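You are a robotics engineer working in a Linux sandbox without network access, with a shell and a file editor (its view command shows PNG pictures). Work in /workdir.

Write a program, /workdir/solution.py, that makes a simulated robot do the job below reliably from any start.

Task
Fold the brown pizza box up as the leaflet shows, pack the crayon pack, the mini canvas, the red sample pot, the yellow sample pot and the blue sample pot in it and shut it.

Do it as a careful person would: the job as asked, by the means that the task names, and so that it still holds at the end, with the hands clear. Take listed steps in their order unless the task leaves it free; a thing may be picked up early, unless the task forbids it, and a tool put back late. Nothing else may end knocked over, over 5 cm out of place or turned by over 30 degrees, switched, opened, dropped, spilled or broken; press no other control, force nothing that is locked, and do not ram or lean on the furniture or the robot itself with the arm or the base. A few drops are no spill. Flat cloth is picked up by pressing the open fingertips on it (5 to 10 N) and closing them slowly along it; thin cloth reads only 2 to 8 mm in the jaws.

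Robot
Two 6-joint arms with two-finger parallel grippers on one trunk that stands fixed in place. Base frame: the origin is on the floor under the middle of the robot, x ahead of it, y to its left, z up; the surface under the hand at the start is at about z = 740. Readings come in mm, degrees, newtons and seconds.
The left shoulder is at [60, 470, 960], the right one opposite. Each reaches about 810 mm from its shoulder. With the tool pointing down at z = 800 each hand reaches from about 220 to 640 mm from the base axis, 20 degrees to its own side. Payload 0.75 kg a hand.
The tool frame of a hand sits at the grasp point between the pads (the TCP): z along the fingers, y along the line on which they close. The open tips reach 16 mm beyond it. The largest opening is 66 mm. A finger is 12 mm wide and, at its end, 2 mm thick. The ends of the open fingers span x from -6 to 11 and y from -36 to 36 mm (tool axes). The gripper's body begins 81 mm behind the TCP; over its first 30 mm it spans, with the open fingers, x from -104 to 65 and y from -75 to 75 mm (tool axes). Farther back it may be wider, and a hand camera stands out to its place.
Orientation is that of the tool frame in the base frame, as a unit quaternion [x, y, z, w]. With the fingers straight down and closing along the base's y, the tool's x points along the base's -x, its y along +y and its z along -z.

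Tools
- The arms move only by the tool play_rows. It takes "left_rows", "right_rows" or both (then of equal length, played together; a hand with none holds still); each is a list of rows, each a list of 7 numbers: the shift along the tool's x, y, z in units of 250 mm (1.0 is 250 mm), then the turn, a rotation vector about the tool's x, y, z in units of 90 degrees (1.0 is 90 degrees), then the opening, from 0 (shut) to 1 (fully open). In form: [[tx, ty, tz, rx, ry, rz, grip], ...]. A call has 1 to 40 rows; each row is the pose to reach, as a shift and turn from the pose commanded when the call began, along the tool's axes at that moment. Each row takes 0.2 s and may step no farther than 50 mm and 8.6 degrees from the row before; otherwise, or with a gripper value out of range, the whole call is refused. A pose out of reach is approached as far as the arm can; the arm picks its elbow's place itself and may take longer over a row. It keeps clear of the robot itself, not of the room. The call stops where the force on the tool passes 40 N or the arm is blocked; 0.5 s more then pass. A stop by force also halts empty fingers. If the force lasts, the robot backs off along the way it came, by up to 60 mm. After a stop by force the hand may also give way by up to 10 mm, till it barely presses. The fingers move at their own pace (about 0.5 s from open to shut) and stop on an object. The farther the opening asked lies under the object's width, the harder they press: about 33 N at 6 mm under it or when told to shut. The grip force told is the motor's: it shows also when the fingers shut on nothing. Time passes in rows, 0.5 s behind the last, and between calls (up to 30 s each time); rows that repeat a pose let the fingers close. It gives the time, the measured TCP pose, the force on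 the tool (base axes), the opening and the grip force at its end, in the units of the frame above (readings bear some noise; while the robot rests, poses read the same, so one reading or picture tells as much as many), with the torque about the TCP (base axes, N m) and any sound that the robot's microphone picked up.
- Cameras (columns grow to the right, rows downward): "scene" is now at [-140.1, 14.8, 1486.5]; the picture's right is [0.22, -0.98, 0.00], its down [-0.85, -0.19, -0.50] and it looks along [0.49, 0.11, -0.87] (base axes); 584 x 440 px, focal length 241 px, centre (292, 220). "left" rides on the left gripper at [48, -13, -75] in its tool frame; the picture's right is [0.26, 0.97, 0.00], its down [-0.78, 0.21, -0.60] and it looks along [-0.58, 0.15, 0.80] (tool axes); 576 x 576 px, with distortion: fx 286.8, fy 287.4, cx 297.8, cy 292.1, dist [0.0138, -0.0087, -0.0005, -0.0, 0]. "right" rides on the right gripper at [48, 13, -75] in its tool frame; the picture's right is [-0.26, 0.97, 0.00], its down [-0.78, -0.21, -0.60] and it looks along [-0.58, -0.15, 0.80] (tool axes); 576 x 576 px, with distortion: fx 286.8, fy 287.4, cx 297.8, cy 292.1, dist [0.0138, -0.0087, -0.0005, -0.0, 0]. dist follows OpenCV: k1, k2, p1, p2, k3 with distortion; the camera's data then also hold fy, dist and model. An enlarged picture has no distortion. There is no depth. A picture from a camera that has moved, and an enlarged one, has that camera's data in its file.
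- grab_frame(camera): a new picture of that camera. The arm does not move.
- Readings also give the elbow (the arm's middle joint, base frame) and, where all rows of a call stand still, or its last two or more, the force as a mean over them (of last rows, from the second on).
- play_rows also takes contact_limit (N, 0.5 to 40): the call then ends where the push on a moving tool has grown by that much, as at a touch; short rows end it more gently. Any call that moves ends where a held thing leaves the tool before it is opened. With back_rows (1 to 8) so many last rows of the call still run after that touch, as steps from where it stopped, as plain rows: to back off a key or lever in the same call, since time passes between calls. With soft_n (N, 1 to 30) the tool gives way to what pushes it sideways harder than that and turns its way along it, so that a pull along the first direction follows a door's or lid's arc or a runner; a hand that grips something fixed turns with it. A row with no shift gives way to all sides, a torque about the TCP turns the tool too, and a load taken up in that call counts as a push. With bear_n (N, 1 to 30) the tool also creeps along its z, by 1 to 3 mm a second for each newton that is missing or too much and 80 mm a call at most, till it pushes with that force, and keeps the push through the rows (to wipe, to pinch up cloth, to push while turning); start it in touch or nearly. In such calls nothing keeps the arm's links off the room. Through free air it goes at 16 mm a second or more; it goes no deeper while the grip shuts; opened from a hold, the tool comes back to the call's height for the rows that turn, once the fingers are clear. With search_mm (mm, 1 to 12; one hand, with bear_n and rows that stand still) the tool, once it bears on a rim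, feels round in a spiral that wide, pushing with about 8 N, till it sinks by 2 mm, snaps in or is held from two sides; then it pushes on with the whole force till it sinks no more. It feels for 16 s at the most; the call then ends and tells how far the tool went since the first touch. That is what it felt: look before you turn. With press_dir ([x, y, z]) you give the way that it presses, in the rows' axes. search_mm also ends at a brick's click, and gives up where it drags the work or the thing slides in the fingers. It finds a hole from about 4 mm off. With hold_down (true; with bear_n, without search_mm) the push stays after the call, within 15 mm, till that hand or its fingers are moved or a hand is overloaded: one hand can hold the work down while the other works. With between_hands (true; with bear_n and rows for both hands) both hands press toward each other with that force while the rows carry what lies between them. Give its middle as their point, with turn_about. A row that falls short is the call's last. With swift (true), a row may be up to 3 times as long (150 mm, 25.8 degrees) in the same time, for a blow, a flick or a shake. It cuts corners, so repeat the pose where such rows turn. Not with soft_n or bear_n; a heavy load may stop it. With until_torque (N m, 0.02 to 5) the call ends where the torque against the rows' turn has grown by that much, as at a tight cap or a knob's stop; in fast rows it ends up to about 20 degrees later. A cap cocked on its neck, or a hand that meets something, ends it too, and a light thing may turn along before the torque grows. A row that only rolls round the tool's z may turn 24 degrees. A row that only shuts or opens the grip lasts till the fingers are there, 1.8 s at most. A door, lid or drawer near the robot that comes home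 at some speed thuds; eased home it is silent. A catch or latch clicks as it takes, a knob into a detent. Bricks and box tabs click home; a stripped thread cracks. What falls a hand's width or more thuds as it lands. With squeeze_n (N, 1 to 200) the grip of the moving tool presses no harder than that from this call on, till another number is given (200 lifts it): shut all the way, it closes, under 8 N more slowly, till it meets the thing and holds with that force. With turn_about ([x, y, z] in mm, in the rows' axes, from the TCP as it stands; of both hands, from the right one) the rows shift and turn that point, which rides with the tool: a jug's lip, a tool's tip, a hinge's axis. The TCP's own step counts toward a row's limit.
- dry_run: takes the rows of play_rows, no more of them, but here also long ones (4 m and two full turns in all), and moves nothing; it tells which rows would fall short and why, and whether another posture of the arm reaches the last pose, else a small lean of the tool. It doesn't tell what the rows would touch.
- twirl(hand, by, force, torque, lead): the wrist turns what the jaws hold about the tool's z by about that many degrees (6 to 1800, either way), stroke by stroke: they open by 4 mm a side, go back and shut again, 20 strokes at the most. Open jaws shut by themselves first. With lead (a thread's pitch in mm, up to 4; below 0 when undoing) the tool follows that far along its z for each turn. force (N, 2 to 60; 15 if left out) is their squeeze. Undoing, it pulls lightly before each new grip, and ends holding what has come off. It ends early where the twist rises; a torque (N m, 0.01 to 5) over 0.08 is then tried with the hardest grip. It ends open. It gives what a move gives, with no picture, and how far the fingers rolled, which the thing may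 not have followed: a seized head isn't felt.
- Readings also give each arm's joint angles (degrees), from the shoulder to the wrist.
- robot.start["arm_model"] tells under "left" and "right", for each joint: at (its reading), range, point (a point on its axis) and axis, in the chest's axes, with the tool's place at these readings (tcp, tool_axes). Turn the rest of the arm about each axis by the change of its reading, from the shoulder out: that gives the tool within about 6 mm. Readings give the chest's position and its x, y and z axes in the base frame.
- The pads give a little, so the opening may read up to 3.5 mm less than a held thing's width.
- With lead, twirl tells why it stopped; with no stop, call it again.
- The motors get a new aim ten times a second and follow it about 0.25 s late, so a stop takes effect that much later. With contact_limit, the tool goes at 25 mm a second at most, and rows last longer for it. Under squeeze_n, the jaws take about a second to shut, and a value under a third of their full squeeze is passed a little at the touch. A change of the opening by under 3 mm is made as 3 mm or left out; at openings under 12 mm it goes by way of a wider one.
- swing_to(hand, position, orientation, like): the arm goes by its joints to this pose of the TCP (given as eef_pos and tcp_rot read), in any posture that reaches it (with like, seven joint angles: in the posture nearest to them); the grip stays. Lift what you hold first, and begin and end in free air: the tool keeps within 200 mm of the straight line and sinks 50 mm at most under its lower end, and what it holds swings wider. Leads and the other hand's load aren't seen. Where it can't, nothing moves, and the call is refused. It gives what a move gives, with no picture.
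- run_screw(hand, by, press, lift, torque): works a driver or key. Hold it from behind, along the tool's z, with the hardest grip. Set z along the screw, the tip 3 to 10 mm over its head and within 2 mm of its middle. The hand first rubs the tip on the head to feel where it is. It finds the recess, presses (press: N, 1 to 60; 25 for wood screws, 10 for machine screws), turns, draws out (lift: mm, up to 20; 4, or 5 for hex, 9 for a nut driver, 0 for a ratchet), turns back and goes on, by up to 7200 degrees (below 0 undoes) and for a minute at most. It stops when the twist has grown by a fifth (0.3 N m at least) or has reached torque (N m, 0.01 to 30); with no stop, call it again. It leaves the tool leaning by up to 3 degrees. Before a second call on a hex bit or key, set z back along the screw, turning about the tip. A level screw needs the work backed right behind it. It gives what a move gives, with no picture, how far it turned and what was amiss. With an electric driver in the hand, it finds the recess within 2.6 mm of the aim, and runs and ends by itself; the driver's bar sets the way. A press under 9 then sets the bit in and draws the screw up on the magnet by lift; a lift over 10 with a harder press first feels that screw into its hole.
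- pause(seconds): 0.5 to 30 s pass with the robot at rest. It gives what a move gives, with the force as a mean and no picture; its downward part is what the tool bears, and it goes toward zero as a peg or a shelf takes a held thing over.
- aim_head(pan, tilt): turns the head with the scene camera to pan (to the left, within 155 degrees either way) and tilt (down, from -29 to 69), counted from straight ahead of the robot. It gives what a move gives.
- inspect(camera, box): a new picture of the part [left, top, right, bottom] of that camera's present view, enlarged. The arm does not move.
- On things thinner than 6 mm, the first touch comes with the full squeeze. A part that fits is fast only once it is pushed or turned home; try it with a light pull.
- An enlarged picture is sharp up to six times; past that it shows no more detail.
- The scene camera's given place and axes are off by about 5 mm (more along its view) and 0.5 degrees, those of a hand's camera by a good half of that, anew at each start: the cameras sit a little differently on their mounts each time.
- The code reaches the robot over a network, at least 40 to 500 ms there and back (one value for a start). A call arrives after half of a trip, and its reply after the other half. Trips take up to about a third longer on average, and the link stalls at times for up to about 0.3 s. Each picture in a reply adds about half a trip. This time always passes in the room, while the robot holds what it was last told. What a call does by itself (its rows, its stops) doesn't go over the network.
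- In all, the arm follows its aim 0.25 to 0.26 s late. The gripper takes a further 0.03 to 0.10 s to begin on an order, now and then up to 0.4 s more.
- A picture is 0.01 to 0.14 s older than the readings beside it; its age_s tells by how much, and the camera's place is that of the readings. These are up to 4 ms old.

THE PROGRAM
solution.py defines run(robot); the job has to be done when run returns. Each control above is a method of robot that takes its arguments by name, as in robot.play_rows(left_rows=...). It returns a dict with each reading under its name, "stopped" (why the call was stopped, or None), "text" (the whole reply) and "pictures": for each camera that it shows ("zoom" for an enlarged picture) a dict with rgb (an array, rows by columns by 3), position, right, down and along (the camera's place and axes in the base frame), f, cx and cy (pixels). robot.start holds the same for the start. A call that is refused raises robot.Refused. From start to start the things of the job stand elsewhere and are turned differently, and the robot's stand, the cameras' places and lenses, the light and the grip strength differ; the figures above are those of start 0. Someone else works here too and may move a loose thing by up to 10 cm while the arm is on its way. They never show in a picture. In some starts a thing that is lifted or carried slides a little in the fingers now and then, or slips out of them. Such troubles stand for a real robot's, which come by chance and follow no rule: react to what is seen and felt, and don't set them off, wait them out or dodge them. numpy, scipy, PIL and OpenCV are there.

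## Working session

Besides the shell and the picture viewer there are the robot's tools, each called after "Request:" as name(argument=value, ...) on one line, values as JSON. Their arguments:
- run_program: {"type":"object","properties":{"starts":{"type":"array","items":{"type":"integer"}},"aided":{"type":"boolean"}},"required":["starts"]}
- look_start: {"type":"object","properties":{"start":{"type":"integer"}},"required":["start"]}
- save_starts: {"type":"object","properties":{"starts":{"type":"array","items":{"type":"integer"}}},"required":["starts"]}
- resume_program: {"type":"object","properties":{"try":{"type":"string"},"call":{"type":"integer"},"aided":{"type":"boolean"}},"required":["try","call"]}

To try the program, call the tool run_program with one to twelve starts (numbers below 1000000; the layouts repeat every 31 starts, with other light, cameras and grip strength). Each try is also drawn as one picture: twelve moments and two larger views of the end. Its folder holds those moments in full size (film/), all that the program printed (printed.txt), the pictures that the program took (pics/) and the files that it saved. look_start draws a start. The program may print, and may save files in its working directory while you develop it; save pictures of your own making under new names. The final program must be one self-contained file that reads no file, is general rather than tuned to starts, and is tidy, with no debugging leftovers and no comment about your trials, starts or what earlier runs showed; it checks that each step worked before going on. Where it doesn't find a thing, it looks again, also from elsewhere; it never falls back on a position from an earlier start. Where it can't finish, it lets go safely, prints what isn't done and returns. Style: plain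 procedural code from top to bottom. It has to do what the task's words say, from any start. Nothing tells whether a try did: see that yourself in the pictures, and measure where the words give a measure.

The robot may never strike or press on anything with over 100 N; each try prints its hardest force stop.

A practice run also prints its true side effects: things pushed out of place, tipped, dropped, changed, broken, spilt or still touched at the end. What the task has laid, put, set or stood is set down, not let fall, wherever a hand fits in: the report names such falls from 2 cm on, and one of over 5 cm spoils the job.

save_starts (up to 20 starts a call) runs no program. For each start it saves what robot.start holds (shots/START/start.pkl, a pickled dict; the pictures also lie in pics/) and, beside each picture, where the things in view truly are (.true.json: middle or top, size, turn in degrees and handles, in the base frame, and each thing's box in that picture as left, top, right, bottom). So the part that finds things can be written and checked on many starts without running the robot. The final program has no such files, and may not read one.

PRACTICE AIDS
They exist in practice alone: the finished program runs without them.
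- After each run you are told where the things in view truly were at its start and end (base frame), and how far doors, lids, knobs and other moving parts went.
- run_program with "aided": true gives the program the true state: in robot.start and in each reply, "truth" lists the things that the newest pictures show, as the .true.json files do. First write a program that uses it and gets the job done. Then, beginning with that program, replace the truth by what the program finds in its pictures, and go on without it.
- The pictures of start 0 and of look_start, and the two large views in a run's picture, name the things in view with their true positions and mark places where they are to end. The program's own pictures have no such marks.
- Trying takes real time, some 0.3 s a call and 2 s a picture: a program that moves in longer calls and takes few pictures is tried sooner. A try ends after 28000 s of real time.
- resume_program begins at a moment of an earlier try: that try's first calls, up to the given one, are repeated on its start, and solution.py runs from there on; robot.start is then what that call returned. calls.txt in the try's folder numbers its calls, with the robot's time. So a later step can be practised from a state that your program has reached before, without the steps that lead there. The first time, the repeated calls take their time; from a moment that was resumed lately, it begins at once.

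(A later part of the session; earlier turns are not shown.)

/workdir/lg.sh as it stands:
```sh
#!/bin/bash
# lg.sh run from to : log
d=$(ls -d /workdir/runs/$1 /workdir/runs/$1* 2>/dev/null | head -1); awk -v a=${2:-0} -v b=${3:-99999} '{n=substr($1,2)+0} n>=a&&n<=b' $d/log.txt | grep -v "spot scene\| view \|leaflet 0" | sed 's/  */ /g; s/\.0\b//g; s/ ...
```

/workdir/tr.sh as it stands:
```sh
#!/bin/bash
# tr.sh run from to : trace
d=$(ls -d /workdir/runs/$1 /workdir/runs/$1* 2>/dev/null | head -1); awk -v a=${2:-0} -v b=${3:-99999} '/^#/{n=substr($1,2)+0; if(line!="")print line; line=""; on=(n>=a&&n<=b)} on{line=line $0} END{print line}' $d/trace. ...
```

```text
truly, parts that move: brown pizza box left front ear turns from 90 (shut) to 0 (open) degrees: -0 at the start, -22.9 to 156.3 on the way, 89.6 at the end; brown pizza box left side turns from 90 (shut) to 0 (open) degrees: 0 at the start, 0 to 147.4 on the way, 89.2 at the end; brown pizza box front wall turns from 90 (shut) to 0 (open) degrees: -0 at the start, -0 to 91.9 on the way, 89.5 at the end; brown pizza box wall top turns from 90 (shut) to 0 (open) degrees: -0 at the start, -0 to 102.1 on the way, 89.8 at the end; brown pizza box inner wall turns from 90 (shut) to 0 (open) degrees: -0 at the start, -0 to 105.7 on the way, 89.5 at the end; brown pizza box left back ear turns from 90 (shut) to 0 (open) degrees: 0 at the start, -22.9 to 157.5 on the way, 89.5 at the end; brown pizza box back wall turns from 90 (shut) to 0 (open) degrees: -0 at the start, -0.2 to 90.5 on the way, 88.3 at the end; brown pizza box right front ear turns from 90 (shut) to 0 (open) degrees: -0 at the start, -24.5 to 156.2 on the way, 89.6 at the end

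start 99: the program ran to its end; ended at 1438 s after 600 calls; force stops 0; side effects: none; picture: runs/089_start99/film.png
truly, at the start (base frame, mm): brown pizza box middle [326.0, 185.0, 741.0], turned 16.0 degrees; crayon pack middle [372.0, -111.0, 748.0], turned -163.0 degrees; brown pizza box inside top [326.0, 186.0, 742.0], turned 16.0 degrees; mini canvas middle [264.0, -134.0, 748.0], turned -96.0 degrees; red sample pot middle [470.0, -132.0, 749.0], turned 112.0 degrees; yellow sample pot middle [479.0, -55.0, 749.0], turned 118.0 degrees; blue sample pot middle [604.0, -63.0, 749.0], turned 13.0 degrees; brown pizza box front wall middle [360.0, 69.0, 741.0], turned to -0.0 degrees (shut 90.0, open 0.0); brown pizza box wall top middle [369.0, 42.0, 741.0], turned to -0.0 degrees (shut 90.0, open 0.0); brown pizza box inner wall middle [376.0, 15.0, 741.0], turned to -0.0 degrees (shut 90.0, open 0.0); brown pizza box left front ear middle [249.0, 36.0, 741.0], turned to -0.0 degrees (shut 90.0, open 0.0); brown pizza box left side middle [214.0, 152.0, 741.0], turned to 0.0 degrees (shut 90.0, open 0.0); brown pizza box right front ear middle [473.0, 102.0, 741.0], turned to -0.0 degrees (shut 90.0, open 0.0); brown pizza box right side middle [439.0, 218.0, 741.0], turned to 0.0 degrees (shut 90.0, open 0.0); brown pizza box back wall middle [292.0, 301.0, 741.0], turned to -0.0 degrees (shut 90.0, open 0.0); brown pizza box left back ear middle [180.0, 267.0, 741.0], turned to 0.0 degrees (shut 90.0, open 0.0)
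truly, at the end (base frame, mm): brown pizza box wall top middle [330.0, -130.0, 793.0], turned to 89.9 degrees (shut 90.0, open 0.0); brown pizza box front wall middle [330.0, -132.0, 767.0], turned to 89.5 degrees (shut 90.0, open 0.0); brown pizza box inner wall middle [331.0, -127.0, 767.0], turned to 89.4 degrees (shut 90.0, open 0.0); brown pizza box lid flap middle [331.0, -123.0, 765.0], turned to 85.8 degrees (shut 90.0, open 0.0)
truly, parts that move: brown pizza box front wall turns from 90 (shut) to 0 (open) degrees: -0 at the start, -0 to 91.6 on the way, 89.5 at the end; brown pizza box wall top turns from 90 (shut) to 0 (open) degrees: -0 at the start, -0 to 102.2 on the way, 89.9 at the end; brown pizza box inner wall turns from 90 (shut) to 0 (open) degrees: -0 at the start, -0 to 106.6 on the way, 89.4 at the end; brown pizza box left front ear turns from 90 (shut) to 0 (open) degrees: -0 at the start, -21.5 to 155.9 on the way, 89.6 at the end; brown pizza box left side turns from 90 (shut) to 0 (open) degrees: 0 at the start, 0 to 146.9 on the way, 89.2 at the end; brown pizza box right front ear turns from 90 (shut) to 0 (open) degrees: -0 at the start, -24 to 155.3 on the way, 89.6 at the end; brown pizza box right side turns from 90 (shut) to 0 (open) degrees: 0 at the start, 0 to 148 on the way, 89.5 at the end; brown pizza box back wall turns from 90 (shut) to 0 (open) degrees: -0 at the start, -0.2 to 90.5 on the way, 87.8 at the end

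start 100: the program ran to its end; ended at 1152 s after 532 calls; force stops 0; side effects: none; picture: runs/089_start100/film.png
truly, at the start (base frame, mm): brown pizza box middle [375.0, 156.0, 741.0], turned -6.0 degrees; crayon pack middle [362.0, -166.0, 748.0], turned -77.0 degrees; brown pizza box inside top [376.0, 157.0, 742.0], turned -6.0 degrees; mini canvas middle [265.0, -83.0, 748.0], turned -94.0 degrees; red sample pot middle [491.0, -172.0, 749.0], turned -158.0 degrees; yellow sample pot middle [544.0, -90.0, 749.0], turned 87.0 degrees; blue sample pot middle [632.0, -77.0, 749.0], turned 112.0 degrees; brown pizza box left side middle [259.0, 167.0, 741.0], turned to 0.0 degrees (shut 90.0, open 0.0); brown pizza box front wall middle [363.0, 35.0, 741.0], turned to -0.0 degrees (shut 90.0, open 0.0); brown pizza box left front ear middle [247.0, 46.0, 741.0], turned to -0.0 degrees (shut 90.0, open 0.0); brown pizza box wall top middle [360.0, 7.0, 741.0], turned to -0.0 degrees (shut 90.0, open 0.0); brown pizza box back wall middle [388.0, 276.0, 741.0], turned to -0.0 degrees (shut 90.0, open 0.0); brown pizza box left back ear middle [271.0, 287.0, 741.0], turned to 0.0 degrees (shut 90.0, open 0.0); brown pizza box inner wall middle [358.0, -21.0, 741.0], turned to -0.0 degrees (shut 90.0, open 0.0); brown pizza box right side middle [492.0, 144.0, 741.0], turned to 0.0 degrees (shut 90.0, open 0.0); brown pizza box right front ear middle [479.0, 23.0, 741.0], turned to -0.0 degrees (shut 90.0, open 0.0)
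truly, at the end (base frame, mm): brown pizza box middle [378.0, -42.0, 741.0], turned -4.0 degrees; brown pizza box wall top middle [371.0, -135.0, 793.0], turned to 89.8 degrees (shut 90.0, open 0.0); brown pizza box front wall middle [371.0, -137.0, 767.0], turned to 89.5 degrees (shut 90.0, open 0.0); brown pizza box inner wall middle [372.0, -132.0, 767.0], turned to 89.4 degrees (shut 90.0, open 0.0); brown pizza box lid flap middle [372.0, -129.0, 765.0], turned to 87.1 degrees (shut 90.0, open 0.0)
truly, parts that move: brown pizza box left side turns from 90 (shut) to 0 (open) degrees: 0 at the start, 0 to 146.8 on the way, 89.2 at the end; brown pizza box front wall turns from 90 (shut) to 0 (open) degrees: -0 at the start, -0 to 91.7 on the way, 89.5 at the end; brown pizza box left front ear turns from 90 (shut) to 0 (open) degrees: -0 at the start, -21.4 to 155.1 on the way, 89.6 at the end; brown pizza box wall top turns from 90 (shut) to 0 (open) degrees: -0 at the start, -0 to 102.2 on the way, 89.8 at the end; brown pizza box back wall turns from 90 (shut) to 0 (open) degrees: -0 at the start, -0.2 to 90.5 on the way, 89 at the end; brown pizza box left back ear turns from 90 (shut) to 0 (open) degrees: 0 at the start, -21.3 to 154.5 on the way, 89.5 at the end; brown pizza box inner wall turns from 90 (shut) to 0 (open) degrees: -0 at the start, -0 to 107.2 on the way, 89.4 at the end; brown pizza box right side turns from 90 (shut) to 0 (open) degrees: 0 at the start, 0 to 147.8 on the way, 89.2 at the end

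start 103: the program ran to its end; ended at 1211 s after 548 calls; force stops 0; side effects: none; picture: runs/089_start103/film.png
truly, at the start (base frame, mm): brown pizza box middle [375.0, 28.0, 741.0], turned 10.0 degrees; crayon pack middle [380.0, -281.0, 748.0], turned 127.0 degrees; brown pizza box inside top [375.0, 30.0, 742.0], turned 10.0 degrees; mini canvas middle [257.0, -254.0, 748.0], turned 27.0 degrees; red sample pot middle [595.0, -252.0, 749.0], turned 168.0 degrees; yellow sample pot middle [503.0, -207.0, 749.0], turned 92.0 degrees; blue sample pot middle [487.0, -301.0, 749.0], turned -124.0 degrees; brown pizza box left side middle [260.0, 8.0, 741.0], turned to 0.0 degrees (shut 90.0, open 0.0); brown pizza box front wall middle [396.0, -91.0, 741.0], turned to -0.0 degrees (shut 90.0, open 0.0); brown pizza box back wall middle [355.0, 147.0, 741.0], turned to -0.0 degrees (shut 90.0, open 0.0); brown pizza box wall top middle [401.0, -118.0, 741.0], turned to -0.0 degrees (shut 90.0, open 0.0); brown pizza box right side middle [491.0, 48.0, 741.0], turned to 0.0 degrees (shut 90.0, open 0.0); brown pizza box left front ear middle [281.0, -111.0, 741.0], turned to -0.0 degrees (shut 90.0, open 0.0); brown pizza box left back ear middle [240.0, 127.0, 741.0], turned to 0.0 degrees (shut 90.0, open 0.0); brown pizza box inner wall middle [405.0, -146.0, 741.0], turned to -0.0 degrees (shut 90.0, open 0.0); brown pizza box right front ear middle [511.0, -71.0, 741.0], turned to -0.0 degrees (shut 90.0, open 0.0)
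truly, at the end (base frame, mm): brown pizza box wall top middle [362.0, -133.0, 793.0], turned to 89.4 degrees (shut 90.0, open 0.0); brown pizza box front wall middle [362.0, -136.0, 767.0], turned to 89.5 degrees (shut 90.0, open 0.0); brown pizza box inner wall middle [362.0, -131.0, 767.0], turned to 89.9 degrees (shut 90.0, open 0.0); brown pizza box lid flap middle [362.0, -128.0, 765.0], turned to 87.8 degrees (shut 90.0, open 0.0)
truly, parts that move: brown pizza box left side turns from 90 (shut) to 0 (open) degrees: 0 at the start, 0 to 148.1 on the way, 89.2 at the end; brown pizza box front wall turns from 90 (shut) to 0 (open) degrees: -0 at the start, -0 to 91 on the way, 89.5 at the end; brown pizza box back wall turns from 90 (shut) to 0 (open) degrees: -0 at the start, -0.2 to 90.5 on the way, 89.6 at the end; brown pizza box wall top turns from 90 (shut) to 0 (open) degrees: -0 at the start, -0 to 102.4 on the way, 89.4 at the end; brown pizza box right side turns from 90 (shut) to 0 (open) degrees: 0 at the start, 0 to 147.6 on the way, 89.2 at the end; brown pizza box left front ear turns from 90 (shut) to 0 (open) degrees: -0 at the start, -25 to 155.8 on the way, 89.6 at the end; brown pizza box left back ear turns from 90 (shut) to 0 (open) degrees: 0 at the start, -25 to 155.3 on the way, 89.6 at the end; brown pizza box inner wall turns from 90 (shut) to 0 (open) degrees: -0 at the start, -0 to 106.9 on the way, 89.9 at the end

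start 105: the program ran to its end; ended at 1691 s after 775 calls; force stops 6, the hardest at 43 N; side effects: none; picture: runs/089_start105/film.png
truly, at the start (base frame, mm): brown pizza box middle [358.0, 145.0, 741.0], turned -6.0 degrees; crayon pack middle [374.0, -122.0, 748.0], turned -33.0 degrees; brown pizza box inside top [358.0, 146.0, 742.0], turned -6.0 degrees; mini canvas middle [273.0, -142.0, 748.0], turned -172.0 degrees; red sample pot middle [516.0, -117.0, 749.0], turned -3.0 degrees; yellow sample pot middle [545.0, -58.0, 749.0], turned 169.0 degrees; blue sample pot middle [635.0, -87.0, 749.0], turned 155.0 degrees; brown pizza box front wall middle [346.0, 25.0, 741.0], turned to -0.0 degrees (shut 90.0, open 0.0); brown pizza box left side middle [242.0, 157.0, 741.0], turned to 0.0 degrees (shut 90.0, open 0.0); brown pizza box wall top middle [343.0, -4.0, 741.0], turned to -0.0 degrees (shut 90.0, open 0.0); brown pizza box left front ear middle [229.0, 36.0, 741.0], turned to -0.0 degrees (shut 90.0, open 0.0); brown pizza box inner wall middle [340.0, -31.0, 741.0], turned to -0.0 degrees (shut 90.0, open 0.0); brown pizza box right side middle [475.0, 132.0, 741.0], turned to 0.0 degrees (shut 90.0, open 0.0); brown pizza box right front ear middle [462.0, 12.0, 741.0], turned to -0.0 degrees (shut 90.0, open 0.0); brown pizza box back wall middle [371.0, 265.0, 741.0], turned to -0.0 degrees (shut 90.0, open 0.0); brown pizza box left back ear middle [255.0, 276.0, 741.0], turned to 0.0 degrees (shut 90.0, open 0.0)
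truly, at the end (base frame, mm): brown pizza box middle [364.0, -38.0, 741.0], turned -5.0 degrees; crayon pack middle [528.0, -191.0, 748.0], turned -89.0 degrees; brown pizza box inside top [364.0, -37.0, 742.0], turned -5.0 degrees; mini canvas middle [635.0, -189.0, 748.0], turned -90.0 degrees; red sample pot middle [516.0, -117.0, 749.0], turned -3.0 degrees; yellow sample pot middle [545.0, -58.0, 749.0], turned 169.0 degrees; blue sample pot middle [635.0, -87.0, 749.0], turned 155.0 degrees; brown pizza box inner wall middle [354.0, -151.0, 807.0], turned to 53.3 degrees (shut 90.0, open 0.0); brown pizza box wall top middle [352.0, -165.0, 784.0], turned to 20.6 degrees (shut 90.0, open 0.0); brown pizza box front wall middle [354.0, -148.0, 762.0], turned to 51.6 degrees (shut 90.0, open 0.0); brown pizza box right front ear middle [419.0, -137.0, 769.0], turned to 87.0 degrees (shut 90.0, open 0.0); brown pizza box left front ear middle [293.0, -124.0, 768.0], turned to 88.9 degrees (shut 90.0, open 0.0); brown pizza box right back ear middle [437.0, 50.0, 769.0], turned to 86.1 degrees (shut 90.0, open 0.0); brown pizza box left back ear middle [308.0, 61.0, 768.0], turned to 87.8 degrees (shut 90.0, open 0.0); brown pizza box back wall middle [375.0, 83.0, 742.0], turned to 2.0 degrees (shut 90.0, open 0.0); brown pizza box right side middle [456.0, -46.0, 767.0], turned to 86.0 degrees (shut 90.0, open 0.0)
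truly, parts that move: brown pizza box front wall turns from 90 (shut) to 0 (open) degrees: -0 at the start, -0 to 92.2 on the way, 51.6 at the end; brown pizza box left side turns from 90 (shut) to 0 (open) degrees: 0 at the start, 0 to 148.5 on the way, 87 at the end; brown pizza box wall top turns from 90 (shut) to 0 (open) degrees: -0 at the start, -0 to 69.4 on the way, 20.6 at the end; brown pizza box left front ear turns from 90 (shut) to 0 (open) degrees: -0 at the start, -25.9 to 154.8 on the way, 88.9 at the end; brown pizza box inner wall turns from 90 (shut) to 0 (open) degrees: -0 at the start, -0 to 111.9 on the way, 53.3 at the end; brown pizza box right side turns from 90 (shut) to 0 (open) degrees: 0 at the start, 0 to 147.8 on the way, 86 at the end; brown pizza box right front ear turns from 90 (shut) to 0 (open) degrees: -0 at the start, -23.3 to 154 on the way, 87 at the end; brown pizza box back wall turns from 90 (shut) to 0 (open) degrees: -0 at the start, -0.1 to 25.6 on the way, 2 at the end
Not done: the front wall is not locked

start 107: the program ran to its end; ended at 1399 s after 560 calls; force stops 1, the hardest at 42 N; side effects: none; picture: runs/089_start107/film.png
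truly, at the start (base frame, mm): brown pizza box middle [400.0, 37.0, 741.0], turned 28.0 degrees; crayon pack middle [456.0, -271.0, 748.0], turned -80.0 degrees; brown pizza box inside top [400.0, 39.0, 742.0], turned 28.0 degrees; mini canvas middle [311.0, -304.0, 748.0], turned -123.0 degrees; red sample pot middle [675.0, -299.0, 749.0], turned -125.0 degrees; yellow sample pot middle [592.0, -170.0, 749.0], turned 163.0 degrees; blue sample pot middle [393.0, -346.0, 749.0], turned 19.0 degrees; brown pizza box left side middle [296.0, -17.0, 741.0], turned to 0.0 degrees (shut 90.0, open 0.0); brown pizza box left back ear middle [241.0, 89.0, 741.0], turned to 0.0 degrees (shut 90.0, open 0.0); brown pizza box left front ear middle [353.0, -124.0, 741.0], turned to -0.0 degrees (shut 90.0, open 0.0); brown pizza box back wall middle [344.0, 144.0, 741.0], turned to -0.0 degrees (shut 90.0, open 0.0); brown pizza box front wall middle [456.0, -69.0, 741.0], turned to -0.0 degrees (shut 90.0, open 0.0); brown pizza box wall top middle [469.0, -95.0, 741.0], turned to -0.0 degrees (shut 90.0, open 0.0); brown pizza box inner wall middle [482.0, -119.0, 741.0], turned to -0.0 degrees (shut 90.0, open 0.0); brown pizza box left lid wing middle [192.0, 201.0, 741.0], turned to 0.0 degrees (shut 90.0, open 0.0); brown pizza box right side middle [504.0, 92.0, 741.0], turned to 0.0 degrees (shut 90.0, open 0.0)
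truly, at the end (base frame, mm): brown pizza box middle [384.0, -48.0, 741.0], turned 1.0 degrees; brown pizza box wall top middle [386.0, -140.0, 793.0], turned to 90.0 degrees (shut 90.0, open 0.0); brown pizza box front wall middle [386.0, -142.0, 767.0], turned to 89.5 degrees (shut 90.0, open 0.0); brown pizza box inner wall middle [386.0, -137.0, 767.0], turned to 89.2 degrees (shut 90.0, open 0.0); brown pizza box lid flap middle [386.0, -134.0, 765.0], turned to 87.6 degrees (shut 90.0, open 0.0)
truly, parts that move: brown pizza box left side turns from 90 (shut) to 0 (open) degrees: 0 at the start, 0 to 147.5 on the way, 89.2 at the end; brown pizza box left back ear turns from 90 (shut) to 0 (open) degrees: 0 at the start, -22.8 to 155.7 on the way, 90 at the end; brown pizza box left front ear turns from 90 (shut) to 0 (open) degrees: -0 at the start, -22.8 to 154.8 on the way, 89.6 at the end; brown pizza box back wall turns from 90 (shut) to 0 (open) degrees: -0 at the start, -0.2 to 90.5 on the way, 89.4 at the end; brown pizza box front wall turns from 90 (shut) to 0 (open) degrees: -0 at the start, -0 to 90.7 on the way, 89.5 at the end; brown pizza box wall top turns from 90 (shut) to 0 (open) degrees: -0 at the start, -0 to 102.6 on the way, 90 at the end; brown pizza box inner wall turns from 90 (shut) to 0 (open) degrees: -0 at the start, -0 to 95.8 on the way, 89.2 at the end; brown pizza box left lid wing turns from 90 (shut) to 0 (open) degrees: 0 at the start, 0 to 163.6 on the way, 89.9 at the end

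start 110: the program ran to its end; ended at 1283 s after 530 calls; force stops 0; side effects: none; picture: runs/089_start110/film.png
truly, at the start (base frame, mm): brown pizza box middle [401.0, 60.0, 741.0], turned 17.0 degrees; crayon pack middle [524.0, -239.0, 748.0], turned 91.0 degrees; brown pizza box inside top [401.0, 61.0, 742.0], turned 17.0 degrees; mini canvas middle [290.0, -157.0, 748.0], turned -53.0 degrees; red sample pot middle [421.0, -241.0, 749.0], turned 120.0 degrees; yellow sample pot middle [324.0, -281.0, 749.0], turned 170.0 degrees; blue sample pot middle [623.0, -156.0, 749.0], turned 57.0 degrees; brown pizza box left side middle [289.0, 26.0, 741.0], turned to 0.0 degrees (shut 90.0, open 0.0); brown pizza box back wall middle [366.0, 175.0, 741.0], turned to -0.0 degrees (shut 90.0, open 0.0); brown pizza box left back ear middle [255.0, 141.0, 741.0], turned to 0.0 degrees (shut 90.0, open 0.0); brown pizza box front wall middle [436.0, -56.0, 741.0], turned to -0.0 degrees (shut 90.0, open 0.0); brown pizza box right side middle [513.0, 94.0, 741.0], turned to 0.0 degrees (shut 90.0, open 0.0); brown pizza box left front ear middle [325.0, -90.0, 741.0], turned to -0.0 degrees (shut 90.0, open 0.0); brown pizza box right back ear middle [478.0, 208.0, 741.0], turned to 0.0 degrees (shut 90.0, open 0.0); brown pizza box wall top middle [444.0, -83.0, 741.0], turned to -0.0 degrees (shut 90.0, open 0.0); brown pizza box lid middle [332.0, 287.0, 741.0], turned to 0.0 degrees (shut 90.0, open 0.0)
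truly, at the end (base frame, mm): brown pizza box middle [398.0, -47.0, 741.0], turned 0.0 degrees; brown pizza box wall top middle [398.0, -140.0, 793.0], turned to 89.2 degrees (shut 90.0, open 0.0); brown pizza box left front ear middle [336.0, -139.0, 767.0], turned to 89.6 degrees (shut 90.0, open 0.0); brown pizza box front wall middle [398.0, -142.0, 767.0], turned to 89.5 degrees (shut 90.0, open 0.0); brown pizza box inner wall middle [398.0, -137.0, 767.0], turned to 90.0 degrees (shut 90.0, open 0.0); brown pizza box lid flap middle [398.0, -134.0, 765.0], turned to 86.9 degrees (shut 90.0, open 0.0)
truly, parts that move: brown pizza box left side turns from 90 (shut) to 0 (open) degrees: 0 at the start, 0 to 146.9 on the way, 89.2 at the end; brown pizza box back wall turns from 90 (shut) to 0 (open) degrees: -0 at the start, -0.2 to 90.5 on the way, 88.8 at the end; brown pizza box left back ear turns from 90 (shut) to 0 (open) degrees: 0 at the start, -21.7 to 156 on the way, 89.9 at the end; brown pizza box front wall turns from 90 (shut) to 0 (open) degrees: -0 at the start, -0 to 91.2 on the way, 89.5 at the end; brown pizza box right side turns from 90 (shut) to 0 (open) degrees: 0 at the start, 0 to 148.7 on the way, 89.2 at the end; brown pizza box left front ear turns from 90 (shut) to 0 (open) degrees: -0 at the start, -21.7 to 155.6 on the way, 89.6 at the end; brown pizza box right back ear turns from 90 (shut) to 0 (open) degrees: 0 at the start, -25.9 to 154.1 on the way, 89.5 at the end; brown pizza box wall top turns from 90 (shut) to 0 (open) degrees: -0 at the start, -0 to 102.2 on the way, 89.2 at the end

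start 111: the program ran to its end; ended at 1235 s after 568 calls; force stops 0; side effects: none; picture: runs/089_start111/film.png
truly, at the start (base frame, mm): brown pizza box middle [380.0, 133.0, 741.0], turned 14.0 degrees; crayon pack middle [483.0, -195.0, 748.0], turned 176.0 degrees; brown pizza box inside top [379.0, 134.0, 742.0], turned 14.0 degrees; mini canvas middle [302.0, -130.0, 748.0], turned -23.0 degrees; red sample pot middle [480.0, -105.0, 749.0], turned -128.0 degrees; yellow sample pot middle [666.0, -214.0, 749.0], turned 153.0 degrees; blue sample pot middle [578.0, -216.0, 749.0], turned 159.0 degrees; brown pizza box left side middle [266.0, 105.0, 741.0], turned to 0.0 degrees (shut 90.0, open 0.0); brown pizza box left front ear middle [295.0, -13.0, 741.0], turned to -0.0 degrees (shut 90.0, open 0.0); brown pizza box inner wall middle [422.0, -39.0, 741.0], turned to -0.0 degrees (shut 90.0, open 0.0); brown pizza box wall top middle [415.0, -12.0, 741.0], turned to -0.0 degrees (shut 90.0, open 0.0); brown pizza box left back ear middle [238.0, 222.0, 741.0], turned to 0.0 degrees (shut 90.0, open 0.0); brown pizza box front wall middle [408.0, 16.0, 741.0], turned to -0.0 degrees (shut 90.0, open 0.0); brown pizza box back wall middle [351.0, 250.0, 741.0], turned to -0.0 degrees (shut 90.0, open 0.0); brown pizza box right side middle [493.0, 161.0, 741.0], turned to 0.0 degrees (shut 90.0, open 0.0); brown pizza box left lid wing middle [217.0, 342.0, 741.0], turned to 0.0 degrees (shut 90.0, open 0.0)
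truly, at the end (base frame, mm): brown pizza box wall top middle [359.0, -133.0, 793.0], turned to 89.9 degrees (shut 90.0, open 0.0); brown pizza box front wall middle [359.0, -135.0, 767.0], turned to 89.5 degrees (shut 90.0, open 0.0); brown pizza box left front ear middle [297.0, -128.0, 767.0], turned to 89.6 degrees (shut 90.0, open 0.0); brown pizza box inner wall middle [359.0, -130.0, 767.0], turned to 89.3 degrees (shut 90.0, open 0.0); brown pizza box lid flap middle [359.0, -127.0, 765.0], turned to 88.0 degrees (shut 90.0, open 0.0)
truly, parts that move: brown pizza box left side turns from 90 (shut) to 0 (open) degrees: 0 at the start, 0 to 148.8 on the way, 89.2 at the end; brown pizza box left front ear turns from 90 (shut) to 0 (open) degrees: -0 at the start, -27 to 155.6 on the way, 89.6 at the end; brown pizza box inner wall turns from 90 (shut) to 0 (open) degrees: -0 at the start, -0 to 106.4 on the way, 89.3 at the end; brown pizza box wall top turns from 90 (shut) to 0 (open) degrees: -0 at the start, -0 to 102 on the way, 89.9 at the end; brown pizza box left back ear turns from 90 (shut) to 0 (open) degrees: 0 at the start, -27 to 157.9 on the way, 89.6 at the end; brown pizza box front wall turns from 90 (shut) to 0 (open) degrees: -0 at the start, -0 to 91.1 on the way, 89.5 at the end; brown pizza box back wall turns from 90 (shut) to 0 (open) degrees: -0 at the start, -0.2 to 90.5 on the way, 89.7 at the end; brown pizza box right side turns from 90 (shut) to 0 (open) degrees: 0 at the start, 0 to 147.1 on the way, 89.2 at the end

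start 118: the program ran to its end; ended at 1591 s after 611 calls; force stops 0; side effects: none; picture: runs/089_start118/film.png
truly, at the start (base frame, mm): brown pizza box middle [461.0, 178.0, 741.0], turned -11.0 degrees; crayon pack middle [504.0, -158.0, 748.0], turned 171.0 degrees; brown pizza box inside top [461.0, 179.0, 742.0], turned -11.0 degrees; mini canvas middle [364.0, -174.0, 748.0], turned -1.0 degrees; red sample pot middle [661.0, -232.0, 749.0], turned 152.0 degrees; yellow sample pot middle [567.0, -44.0, 749.0], turned 163.0 degrees; blue sample pot middle [629.0, -145.0, 749.0], turned 60.0 degrees; brown pizza box left front ear middle [323.0, 81.0, 741.0], turned to -0.0 degrees (shut 90.0, open 0.0); brown pizza box left side middle [346.0, 200.0, 741.0], turned to 0.0 degrees (shut 90.0, open 0.0); brown pizza box wall top middle [432.0, 31.0, 741.0], turned to -0.0 degrees (shut 90.0, open 0.0); brown pizza box front wall middle [438.0, 59.0, 741.0], turned to -0.0 degrees (shut 90.0, open 0.0); brown pizza box inner wall middle [427.0, 4.0, 741.0], turned to -0.0 degrees (shut 90.0, open 0.0); brown pizza box left back ear middle [369.0, 318.0, 741.0], turned to 0.0 degrees (shut 90.0, open 0.0); brown pizza box right front ear middle [552.0, 36.0, 741.0], turned to -0.0 degrees (shut 90.0, open 0.0); brown pizza box right side middle [575.0, 156.0, 741.0], turned to 0.0 degrees (shut 90.0, open 0.0); brown pizza box back wall middle [483.0, 296.0, 741.0], turned to -0.0 degrees (shut 90.0, open 0.0)
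truly, at the end (base frame, mm): brown pizza box middle [394.0, -64.0, 741.0], turned -14.0 degrees; crayon pack middle [524.0, -220.0, 748.0], turned 119.0 degrees; brown pizza box inside top [394.0, -63.0, 742.0], turned -14.0 degrees; mini canvas middle [552.0, -124.0, 748.0], turned -91.0 degrees; red sample pot middle [661.0, -232.0, 749.0], turned 152.0 degrees; yellow sample pot middle [567.0, -44.0, 749.0], turned 163.0 degrees; blue sample pot middle [629.0, -145.0, 749.0], turned 60.0 degrees; brown pizza box right back ear middle [479.0, 10.0, 767.0], turned to 88.3 degrees (shut 90.0, open 0.0); brown pizza box back wall middle [424.0, 53.0, 741.0], turned to -0.0 degrees (shut 90.0, open 0.0); brown pizza box left back ear middle [355.0, 41.0, 767.0], turned to 89.8 degrees (shut 90.0, open 0.0); brown pizza box lid middle [453.0, 166.0, 741.0], turned to 0.0 degrees (shut 90.0, open 0.0); brown pizza box right lid wing middle [537.0, 149.0, 762.0], turned to 96.0 degrees (shut 90.0, open 0.0); brown pizza box left lid wing middle [349.0, 197.0, 741.0], turned to 0.2 degrees (shut 90.0, open 0.0); brown pizza box right side middle [482.0, -87.0, 767.0], turned to 89.4 degrees (shut 90.0, open 0.0); brown pizza box left side middle [305.0, -41.0, 767.0], turned to 89.2 degrees (shut 90.0, open 0.0); brown pizza box lid flap middle [481.0, 276.0, 741.0], turned to 0.7 degrees (shut 90.0, open 0.0)
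truly, parts that move: brown pizza box left front ear turns from 90 (shut) to 0 (open) degrees: -0 at the start, -23.3 to 157.2 on the way, 89.6 at the end; brown pizza box left side turns from 90 (shut) to 0 (open) degrees: 0 at the start, 0 to 147.5 on the way, 89.2 at the end; brown pizza box wall top turns from 90 (shut) to 0 (open) degrees: -0 at the start, -0.1 to 102.4 on the way, 89.8 at the end; brown pizza box front wall turns from 90 (shut) to 0 (open) degrees: -0 at the start, -0 to 90.8 on the way, 89.5 at the end; brown pizza box inner wall turns from 90 (shut) to 0 (open) degrees: -0 at the start, -0 to 106.1 on the way, 89.4 at the end; brown pizza box left back ear turns from 90 (shut) to 0 (open) degrees: 0 at the start, -23.3 to 155.7 on the way, 89.8 at the end; brown pizza box right front ear turns from 90 (shut) to 0 (open) degrees: -0 at the start, -27.7 to 155.2 on the way, 89.6 at the end; brown pizza box right side turns from 90 (shut) to 0 (open) degrees: 0 at the start, 0 to 150.4 on the way, 89.4 at the end
Not done: the lid's near wing does not stand
```

```bash
cd /workdir; cp -r src old/src_089; python3 sum.py 089 2>&1 | grep -v "held thing\|odd {'right lid wing': 9" | cut -c1-400
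```

```text
36 ['1256s', 'DONE'] lid 96.5/94.1 takes 6 drags 3 {'front': 2, 'pack': 7}
91 ['1698s', 'DONE'] lid 95.1/92.9 takes 7 drags 4 {'near side': 2, 'near wing': 2, 'pack': 10}
     #509 >> right hand out of reach, approached as far as the arm can: row 2 (row 2: the arm would meet the r
     #511 HITCH pack out of reach
     #587 >> right hand out of reach, approached as far as the arm can: row 4 (row 4: the arm would meet the r
     #589 HITCH pack out of reach
96 ['1251s', 'DONE'] lid 96.1/93.6 takes 8 drags 3 {'pack': 6}
99 ['1437s', 'DONE'] lid 96.4/94.1 takes 8 drags 3 {'front': 2, 'near wing': 2, 'pack': 6}
100 ['1152s', 'DONE'] lid 95.1/93.0 takes 7 drags 2 {'pack': 6}
103 ['1210s', 'DONE'] lid 94.4/92.3 takes 8 drags 2 {'pack': 6}
105 ['1677s', 'GAVE'] lid  takes 4 drags 5 {'front': 3, 'roll': 12}
     odd {'front wall': 51.9, 'wall top': 19.0, 'inner wall': 51.2, 'back wall': 2.0, 'lid flap': 0.6, 'left lid wing': 0.4, 'lid': -1.6, 'right lid wing': 0.2}
     #354 STOP stopped in row 8 (right hand): the arm was blocked; the commanded pose is now the measured one
     #356 HITCH roll stopped in row 8 (right hand): the arm was blocked; the commanded pose is now the measure
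     #386 STOP stopped in row 7 (right hand): the arm was blocked; the commanded pose is now the measured one
     #388 HITCH roll stopped in row 7 (right hand): the arm was blocked; the commanded pose is now the measure
     #442 STOP stopped in row 6 (left hand): the force on the tool passed its limit at 43 N (the readings are 
     #447 stray
     #447 stray
     #449 stray
107 ['1398s', 'DONE'] lid 94.4/92.5 takes 6 drags 3 {'far back ear': 2, 'pack': 6}
     #157 STOP stopped in row 17 (right hand): the force on the tool passed its limit at 42 N (the readings ar
     #159 HITCH far back ear stopped in row 17 (right hand): the force on the tool passed its limit at 42 N (t
110 ['1282s', 'DONE'] lid 94.8/93.1 takes 7 drags 2 {'pack': 6}
111 ['1235s', 'DONE'] lid 94.3/92.2 takes 8 drags 2 {'near wing': 2, 'pack': 7}
118 ['1582s', 'GAVE'] lid  takes 3 drags 7 {'near side': 2, 'far wing': 2, 'near wing': 12}
     odd {'back wall': -0.2, 'left lid wing': 0.2, 'lid flap': 0.7, 'lid': 0.2, 'right lid wing': 96.0}
     #610 GAVE UP the lid's near wing does not stand
122 ['1494s', 'DONE'] lid 91.1/92.6 takes 12 drags 3 {'near wing': 2, 'pack': 6}
far side 12.0: 15 16 16 16 15 16 16 16 15 15 16 16; far wing 11.5: 32 26 32 28 26 26 27 25 31 2 27; far wing 13.5: 33; flap 11.5: 31 31 26 32 30 26 28 31 31 31; front 8.5: 16 0; front 10.5: 8; front 11.0: 2 16 16 4 13 15 0 16 16 16 15 16; front 13.0: 18; near side 10.0: 30; near side 12.5: 25 3 24 12 12 24 24 29 24 23 4 24; near side 14.5: 26; near wing 10.0: 0 0; near wing 11.0: 0; near wing 11.5
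```

```bash
cd /workdir && grep "STEP\|feel\|near wing=\|plan\|dragged" runs/089_start118/log.txt | sed -n '/STEP far wing/,$p' | cut -c1-220 | head -70; grep calibrated runs/089_start118/log.txt runs/089_start105/log.txt
```

```text
#379 987s STEP far wing
#390 1025s feel 11.5 [-4.5 2.0] [-3.1 2.3] [-3.0 2.2]
#395 1030s plan far wing [397.4 -57.1 -10.7] least 5
#395 1030s STEP far wing
#401 1050s feel 13.5 [-4.2 2.2] [-3.4 2.3] [-3.2 2.2] [-2.9 2.0]
#414 1078s plan near wing [397.0 -56.4 -9.9] least 3
#414 1078s STEP near wing
#426 1116s feel 11.5 [-5.8 0.9] [0.4 1.5] [1.2 1.2] [1.7 1.3]
#430 1122s   see [395.4 -58.1 -10.6] share 0.95  [-2.6 3.9 0.4] {near wing=(0.0 0.2)}
#431 1122s plan near wing [395.4 -58.1 -10.6] least 4
#431 1122s STEP near wing
#438 1142s feel 13.5 [-6.1 1.3] [1.0 1.9] [2.6 1.9] [4.7 2.3] [6.4 2.0]
#442 1148s   see [392.0 -58.3 -13.3] share 0.95  [-3.0 3.7 0.7] {near wing=(0.16 0.2)}
#443 1148s plan near wing [392.0 -58.3 -13.3] least 9
#443 1148s STEP near wing
#448 1165s feel 11.0 [-6.1 0.9] [0.8 2.1] [1.0 1.6]
#452 1171s   see [391.3 -58.4 -13.6] share 0.95  [-2.7 3.6 0.4] {near wing=(0.0 0.2)}
#453 1171s plan near wing [391.3 -58.4 -13.6] (near wing [380.0 -80.0 -16.0] 11) least 5
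#467 1218s dragged {right=(0 -15) left=(0 230)} [391.3 -57.1 -13.7] [380.0 -80.0 -16.0] [380.7 -80.3 -15.4]
#468 1218s plan near wing [380.7 -80.3 -15.4] least 4
#468 1218s STEP near wing
#481 1259s feel 13.0 [-5.6 1.3] [1.0 2.4] [2.5 2.3] [4.2 2.5] [5.1 2.4]
#485 1264s   see [379.3 -80.9 -17.1] share 0.95  [-2.7 3.1 0.9] {near wing=(0.0 0.2)}
#486 1264s plan near wing [379.3 -80.9 -17.1] least 5
#486 1264s STEP near wing
#491 1282s feel 15.0 [-5.3 1.3] [1.2 2.6] [14.1 4.8]
#495 1288s   see [379.0 -81.0 -17.1] share 0.96  [-3.0 3.0 0.9] {near wing=(0.0 0.2)}
#496 1288s plan near wing [379.0 -81.0 -17.1] least 5
#496 1288s STEP near wing
#502 1307s feel 17.0 [-5.9 1.4] [1.1 2.3] [4.4 2.6] [20.0 5.8]
#506 1313s   see [377.4 -80.7 -18.6] share 0.95  [-2.6 3.3 0.4] {near wing=(0.0 0.3)}
#507 1313s plan near wing [377.4 -80.7 -18.6] least 1
#507 1313s STEP near wing
#512 1330s feel 10 [-6.7 1.3] [1.1 2.2] [1.4 1.7]
#516 1336s   see [377.1 -80.3 -18.7] share 0.95  [-2.9 3.7 0.3] {near wing=(-0.05 0.2)}
#517 1336s plan near wing [377.1 -80.3 -18.7] (near wing [385.0 -60.0 -16.0] 12) least 12
#529 1378s dragged {right=(0 -15) left=(0 230)} [377.2 -79.4 -18.7] [385.0 -60.0 -16.0] [384.1 -61.4 -16.9]
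#530 1378s plan near wing [384.1 -61.4 -16.9] least 10
#530 1378s STEP near wing
#541 1413s feel 12 [-5.9 1.2] [0.7 2.6] [1.1 2.5]
#545 1419s   see [383.9 -61.8 -17.2] share 0.96  [-3.1 4.2 0.8] {near wing=(0.0 0.2)}
#546 1419s plan near wing [383.9 -61.8 -17.2] least 9
#546 1419s STEP near wing
#551 1436s feel 14 [-6.8 1.3] [1.8 2.9] [14.2 5.4]
#555 1442s   see [383.7 -62.2 -17.2] share 0.97  [-3.3 3.8 0.8] {near wing=(0.18 0.2)}
#556 1442s plan near wing [383.7 -62.2 -17.2] least 9
#556 1442s STEP near wing
#562 1462s feel 16 [-5.8 1.1] [1.2 2.3] [4.5 3.0] [18.4 6.2]
#566 1467s   see [382.8 -62.0 -18.3] share 0.95  [-3.2 4.0 0.7] {near wing=(0.0 0.2)}
#567 1467s plan near wing [382.8 -62.0 -18.3] least 7
#567 1467s STEP near wing
#572 1484s feel 10 [-6.3 1.0] [1.0 1.3] [1.1 1.5]
#576 1489s   see [382.6 -61.9 -18.4] share 0.96  [-2.4 4.1 0.6] {near wing=(0.22 0.2)}
#577 1489s plan near wing [382.6 -61.9 -18.4] (near wing [395.0 -60.0 -12.0] 10) least 10
#593 1540s dragged {right=(0 -15) left=(0 230)} [382.3 -61.9 -18.4] [395.0 -60.0 -12.0] [391.6 -59.1 -12.9]
#594 1540s plan near wing [391.6 -59.1 -12.9] (near wing [395.0 -60.0 -12.0] 10) least 10
#594 1540s STEP near wing
#606 1576s feel 12 [-6.7 1.2] [0.5 2.0] [2.2 1.2] [2.6 1.6]
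#610 1582s   see [391.2 -60.1 -13.8] share 0.96  [-2.8 3.9 0.2] {near wing=(0.0 0.2)}
runs/089_start118/log.txt:#41 120s calibrated 0.28 0.98 {x=455.3 y=182.9 yaw=-10.4} {left=[-1.3 0.1 0.1 1.1 2.3 2.6] right=[0.1 -0.2 -0.0 1.5 -0.5 0.9]} {scene=[-0.3 -0.8 -0.4 -5.5 -3.2 3.3] left=[-0.3 0.1 0.0 1.3 -0.8 0.1] right=[-0.1 0.2 0.2 0.1 -0.6 -0.2]}
runs/089_start105/log.txt:#44 115s calibrated 0.29 0.97 {x=359.9 y=140.1 yaw=-6.6} {left=[1.3 0.2 0.3 -2.0 -2.6 -0.7] right=[-0.1 0.4 -0.5 -1.8 1.6 -0.6]} {scene=[0.6 0.4 0.4 1.1 0.6 -0.9] left=[-0.2 -0.1 -0.1 -2.2 2.6 0.8] right=[-0.2 -0.1 -0.1 -1.4 -1.5 2.1]}
```

```bash
cd /workdir && ./lg.sh 089_start105 255 470 | grep -v " spot " | cut -c1-220 | head -90;  ./tr.sh 089_start105 325 358 | cut -c1-220
```

```text
#256 584s feel 11 [-5.3 1.4] [-1.2 1.4] [0.8 1.4] [3.2 1.2] [4.4 1.3] [6.4 1.2]
#262 595s see [390.4 82.1 -0.7] 0.99 [1.4 -4.9 -0.7] {front=(0 0.2)}
#263 595s plan front [390.4 82.1 -0.7] (far wing [390 -50 -4] 11) least 11
#263 595s STEP front
#264 595s see [390.3 82.3 -0.6] 0.99 [1.3 -4.7 -0.6]
#268 609s feel 8.5 [-6.3 1.3] [-1.8 1.4] [-1.5 1.4]
#274 620s see [389.9 82.5 -0.4] 0.99 [0.9 -4.5 -0.4] {front=(0 0.1)}
#275 620s plan front [389.9 82.5 -0.4] (far wing [390 -50 -4] 11) least 11
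#275 620s STEP front
#276 620s see [389.8 82.5 -0.4] 0.99 [1.8 -4.5 -0.4]
#283 637s feel 10.5 [-5 1.2] [-1.7 1.3] [-0.8 1.3] [-0.2 1.4] [0.9 1.3] [1.3 1.4]
#289 648s see [389.2 82 1.9] 0.98 [1.2 -5 -0.1] {front=(6.4 8.2)}
#292 655s see [388.5 82.6 1.8] 0.99 [1.5 -4.4 -0.2]
#293 659s pin l err [-0.1 -1.2 1.9] tipz 0.98 F [0 -1.3 21.6] g 0
#294 659s see [390.3 80.6 1.9] 0.99 [1.3 -5.4 -0.1]
#305 679s see [390.3 80.8 1.9] 0.98 [1.3 -5.2 -0.1] {front=(44.7 43.4)}
#306 679s plan roll [390.3 80.8 1.9] (far wing [390 -45 0] 11) least 11
#306 679s STEP roll
#307 679s see [390.2 80.9 1.9] 0.99 [1.2 -5.1 -0.1]
#331 728s see [390.3 80.9 1.9] 0.76 [1.3 -5.1 -0.1] {front=(44.8 52.2) top=(87.7 38.7) inner=(91.9 64.8)}
#333 728s see [390.2 80.9 1.9] 0.81 [1.2 -5.1 -0.1] {front=(52.3 52.2) top=(54.2 38.7) inner=(45.4 64.8)}
#334 728s plan roll [390.2 80.9 1.9] (far wing [390 -45 0] 11) least 11
#334 728s STEP roll
#335 728s see [390.3 80.9 1.9] 0.99 [1.3 -5.1 -0.1] {top=(54.1 38.7) inner=(45.8 64.7)}
#354 775s STOP stopped in row 8 (right hand): the arm was blocked; the commanded pose is now the measured one
#356 777s HITCH roll stopped in row 8 (right hand): the arm was blocked; the commanded pose is now the measured one
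#359 783s see [384.3 79 -0.9] 0.99 [1.3 -5 -0.9] {front=(49.7 51.4) top=(54.8 24.2) inner=(33.1 64.5)}
#360 783s plan roll [384.3 79 -0.9] (far wing [380 -45 -4] 11) least 11
#360 783s STEP roll
#365 798s see [384.3 78.9 -0.9] 0.99 [1.3 -5.1 -0.9] {top=(54.4 24.2) inner=(33.7 64.5)}
#366 802s pin l err [1.3 -0.4 2.1] tipz 1.12 F [-1.1 3.3 24.4] g 0
#367 802s see [385.4 77.3 -0.9] 0.99 [1.4 -4.7 -0.9] {top=(53.8 24.2) inner=(34.3 64.5)}
#386 837s STOP stopped in row 7 (right hand): the arm was blocked; the commanded pose is now the measured one
#388 839s HITCH roll stopped in row 7 (right hand): the arm was blocked; the commanded pose is now the measured one
#391 845s see [380.1 75.8 -2.9] 0.98 [1.1 -5.2 -0.9] {front=(49.6 51.6) top=(54.1 22.3) inner=(32.4 64.5)}
#392 845s plan roll [380.1 75.8 -2.9] (roll [365 -35 -4] 68) least 10
#400 875s take mini canvas right height -0.55 width 50.4 tilt 24 off 0 to [634 -195.9 90]
#404 890s put r err [1.2 -0.3 0.6] tipz 6.2 F [5.3 3 0.5] g 50.4
#412 905s see [380 75.8 -2.9] 0.98 [1 -5.2 -0.9] {top=(53.5 22.3) inner=(32.9 64.5)}
#415 912s see [373.2 9.6 -2.8] 0.97 [1.2 -4.4 -0.8] {top=(53.5 22.3) inner=(33.7 64.5)}
#417 915s see [372.3 8.7 -2.7] 0.97 [1.3 -4.3 -0.7] {top=(53.3 22.3) inner=(34.2 64.5)}
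#417 915s dragged {left=(0 170)} [380 75.8 -2.9] [365 -35 -4] [372.3 8.7 -2.7]
#418 915s plan roll [372.3 8.7 -2.7] (far wing [370 -40 -4] 12) least 12
#418 915s STEP roll
#421 922s see [372.3 8.7 -2.7] 0.96 [1.3 -4.3 -0.7] {top=(52.9 22.3) inner=(34.6 64.2)}
#422 927s pin l err [0.3 -1.1 2.4] tipz 1.43 F [-1.4 2.5 24.8] g 0
#423 927s see [373.8 6.6 -2.7] 0.97 [0.8 -4.4 -0.7] {top=(52.6 22.3) inner=(34.8 64.1)}
#442 962s STOP stopped in row 6 (left hand): the force on the tool passed its limit at 43 N (the readings are from after the 
#447 965s see [376.4 1.2 -3.7] 0.17 [2.4 -5.8 0.3] {front=(0 36.7) top=(88 20) inner=(92 85.5) back=(0 24.2)}
#447 965s see [377.2 -5.6 -3.6] 0.42 stray [3.2 -12.6 0.4] {front=(64 36.7) top=(87.4 20) inner=(91.4 85.5) back=(0 24.2)}
#447 965s see [377.2 -5.6 -3.6] 0.42 stray [3.2 -12.6 0.4] {front=(64 36.7) top=(87.4 20) inner=(91.4 85.5) back=(0 24.2)}
#449 965s see [375.8 -4.7 -3.9] 0.35 [1.8 -11.7 0.1] {front=(124.7 36.6) top=(87.9 19.6) inner=(92 85.6) back=(0 24.5)}
#449 965s see [375.6 -5.9 -4] 0.35 stray [1.6 -12.9 0] {front=(97.6 36.6) top=(88 19.6) inner=(92 85.6) back=(0 24.5)}
#449 965s see [375.6 -5.9 -4] 0.35 stray [1.6 -12.9 0] {front=(97.6 36.6) top=(88 19.6) inner=(92 85.6) back=(0 24.5)}
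#454 991s see [374.6 1.3 -2.8] 0.84 [1.6 -1.7 -0.8] {front=(42.8 50.4) top=(88.7 21.7) inner=(93.1 64.5) back=(0 24.5)}
#456 991s see [374.2 -0.7 -2.8] 0.77 [1.2 -3.7 -0.8] {front=(46.1 50.4) top=(52.6 21.7) inner=(37.7 64.5) back=(0 24.5)}
#457 991s plan roll [374.2 -0.7 -2.8] (far wing [370 -40 -4] 12) least 12
#457 991s STEP roll
#459 1007s see [374.2 -1.1 -2.9] 0.79 [1.2 -4.1 -0.9] {top=(51.8 21.7) inner=(37 64.5) near fe=(83 88.5)}
#460 1011s pin l err [-0.7 -1.3 2.7] tipz 1.78 F [-0.8 -0.2 20.9] g 0
#461 1011s see [375.2 -3.3 -2.8] 0.83 [1.2 -5.3 -0.8] {top=(51.3 21.7) inner=(36.6 64.5) near fe=(82.5 88.5)}
#325 roll_front {inner=109.1} r tip [0.6 -91.5 8.5] err [-2.4 -0.9 0.5] F [-3.4 -3.4 -2.1] g 10.4 pin 20
#326 roll_front {front=90 inner=111.7 yaw=3} r tip [0.7 -91.5 8.8] err [-2.3 -0.9 0.8] F [1.1 2.6 0.3] g 5.6 pin 20
#327 roll_front r tip [0.4 -91.5 6.1] err [-2.6 0.6 -0.9] F [-1.5 -0.1 8.6] g 5 pin 19
#328 roll_front {top=60.7 inner=106.5 yaw=2} r tip [0.7 -92.4 14.9] err [-2.3 -0.3 0.9] F [1.7 3.1 -0.3] g 24.9 pin 19
#329 roll_front {front=52.2 top=38.7 inner=64.8 near side=87.4} r tip [2.6 -92.6 101] err [-0.4 -0.5 1] F [4 4.6 0.9] g 24.9 pin 20
#336 travel r tip [3.6 -150.7 115.4] err [0.6 -0.8 1.6] F [0.8 1.6 -1.2] g 66.1 pin 21
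#337 roll_front r tip [2.5 -151.8 66.5] err [-0.5 -1.9 1.7] F [-1.1 -1.2 0] g 66.1 pin 21
#338 roll_front r tip [4.5 -111 64.1] err [1.5 -1.1 1.3] F [-0.3 1 -0.9] g 66.1 pin 20
#339 roll_front {front=81.1} r tip [4.6 -76.3 63.7] err [1.6 -2.4 0.9] F [2.2 0.7 0] g 66.1 pin 21
#340 roll_front {front=77} r tip [4.4 -90 55.9] err [1.4 -1.8 2.1] F [1 0.6 -0.5] g 38.6 pin 20
#341 roll_front {top=41.3 inner=69.6} r tip [1.4 -95 46.1] err [-1.6 -3.2 -3.2] F [2.7 2.1 4.1] g 25.2 pin 19
#342 roll_front {top=37.9 inner=78.7} r tip [1.5 -93.9 44.8] err [-1.5 -1.9 -1.2] F [2.4 1.8 4.1] g 23 pin 20
#343 roll_front r tip [2.1 -89.4 39.9] err [-0.9 -3.1 -2.5] F [1.6 -0.7 1.5] g 33.3 pin 21
#344 roll_front {front=71 top=41.3 inner=73.6} r tip [0.3 -83.1 36.5] err [-2.7 -4 -3.2] F [-1.9 -1 1.3] g 50.7 pin 21
#345 roll_front {front=59.1 top=36.4 inner=64.8} r tip [0.4 -78.8 23.8] err [-2.6 -3.8 -4.8] F [-3.3 -4.6 -1.4] g 54 pin 20
#346 roll_front {front=63.1} r tip [1 -80.5 13.1] err [-2 -3.2 -5.9] F [5 3.5 -0.6] g 48.2 pin 19
#347 roll_front {front=69.2 top=8.8 inner=96.3} r tip [2.1 -84.7 12] err [-0.9 -3.7 -0.1] F [-2.7 -4.5 -0.4] g 42 pin 21
#348 roll_front {front=71.5} r tip [2.3 -86.7 9.6] err [-0.7 -2.6 2.6] F [-5.8 -7.7 0.7] g 41.7 pin 20
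#349 roll_front {top=11.5 inner=98.4} r tip [2.4 -87.6 9.1] err [-0.6 -0 2.1] F [3.9 4.5 3.5] g 41.7 pin 19
#350 roll_front {front=67.9} r tip [2.4 -89.4 8.7] err [-0.6 1.2 0.7] F [2.5 4.6 -2.8] g 41.7 pin 21
#351 roll_front r tip [2.4 -89.5 8.7] err [-0.6 1.1 0.7] F [1 3 -4] g 41.7 pin 21
#352 roll_front {front=65.8 top=14.9} r tip [2.4 -90.9 7.7] err [-0.6 1.2 0.7] F [5.9 8.2 11.1] g 41.7 pin 17
#353 roll_front {x=388 y=85 tilt=1 z=742} r tip [0.5 -92.3 9.8] err [-2.5 -0.2 -4.2] F [2.7 3.6 -5.8] g 41.7 pin 20
#354 roll_front {front=54.6 top=17.7 back=11.4 x=385 y=81 yaw=0 tilt=11 z=760}
#355 swin roll_front {z=759} r tip [-7.2 -95.8 44.2] err [-0 -0 -0.1] F [1 0.7 -6.6] g 41.7 pin 28
#357 lift_off {front=52.1 top=24.2 inner=64.6 back=0.2 x=384 y=83 tilt=0 z=741} r tip [-7.5 -96 126] err [-0.3 -0.2 1.8] F [-4 -6.3 -1.4] g 53.8 pin 20
#358 lift_off {x=383 y=84} l tip [-3.3 51.7 83.1] err [-1.2 0.1 2] F [-3.1 1.8 -1.1] g 0
```

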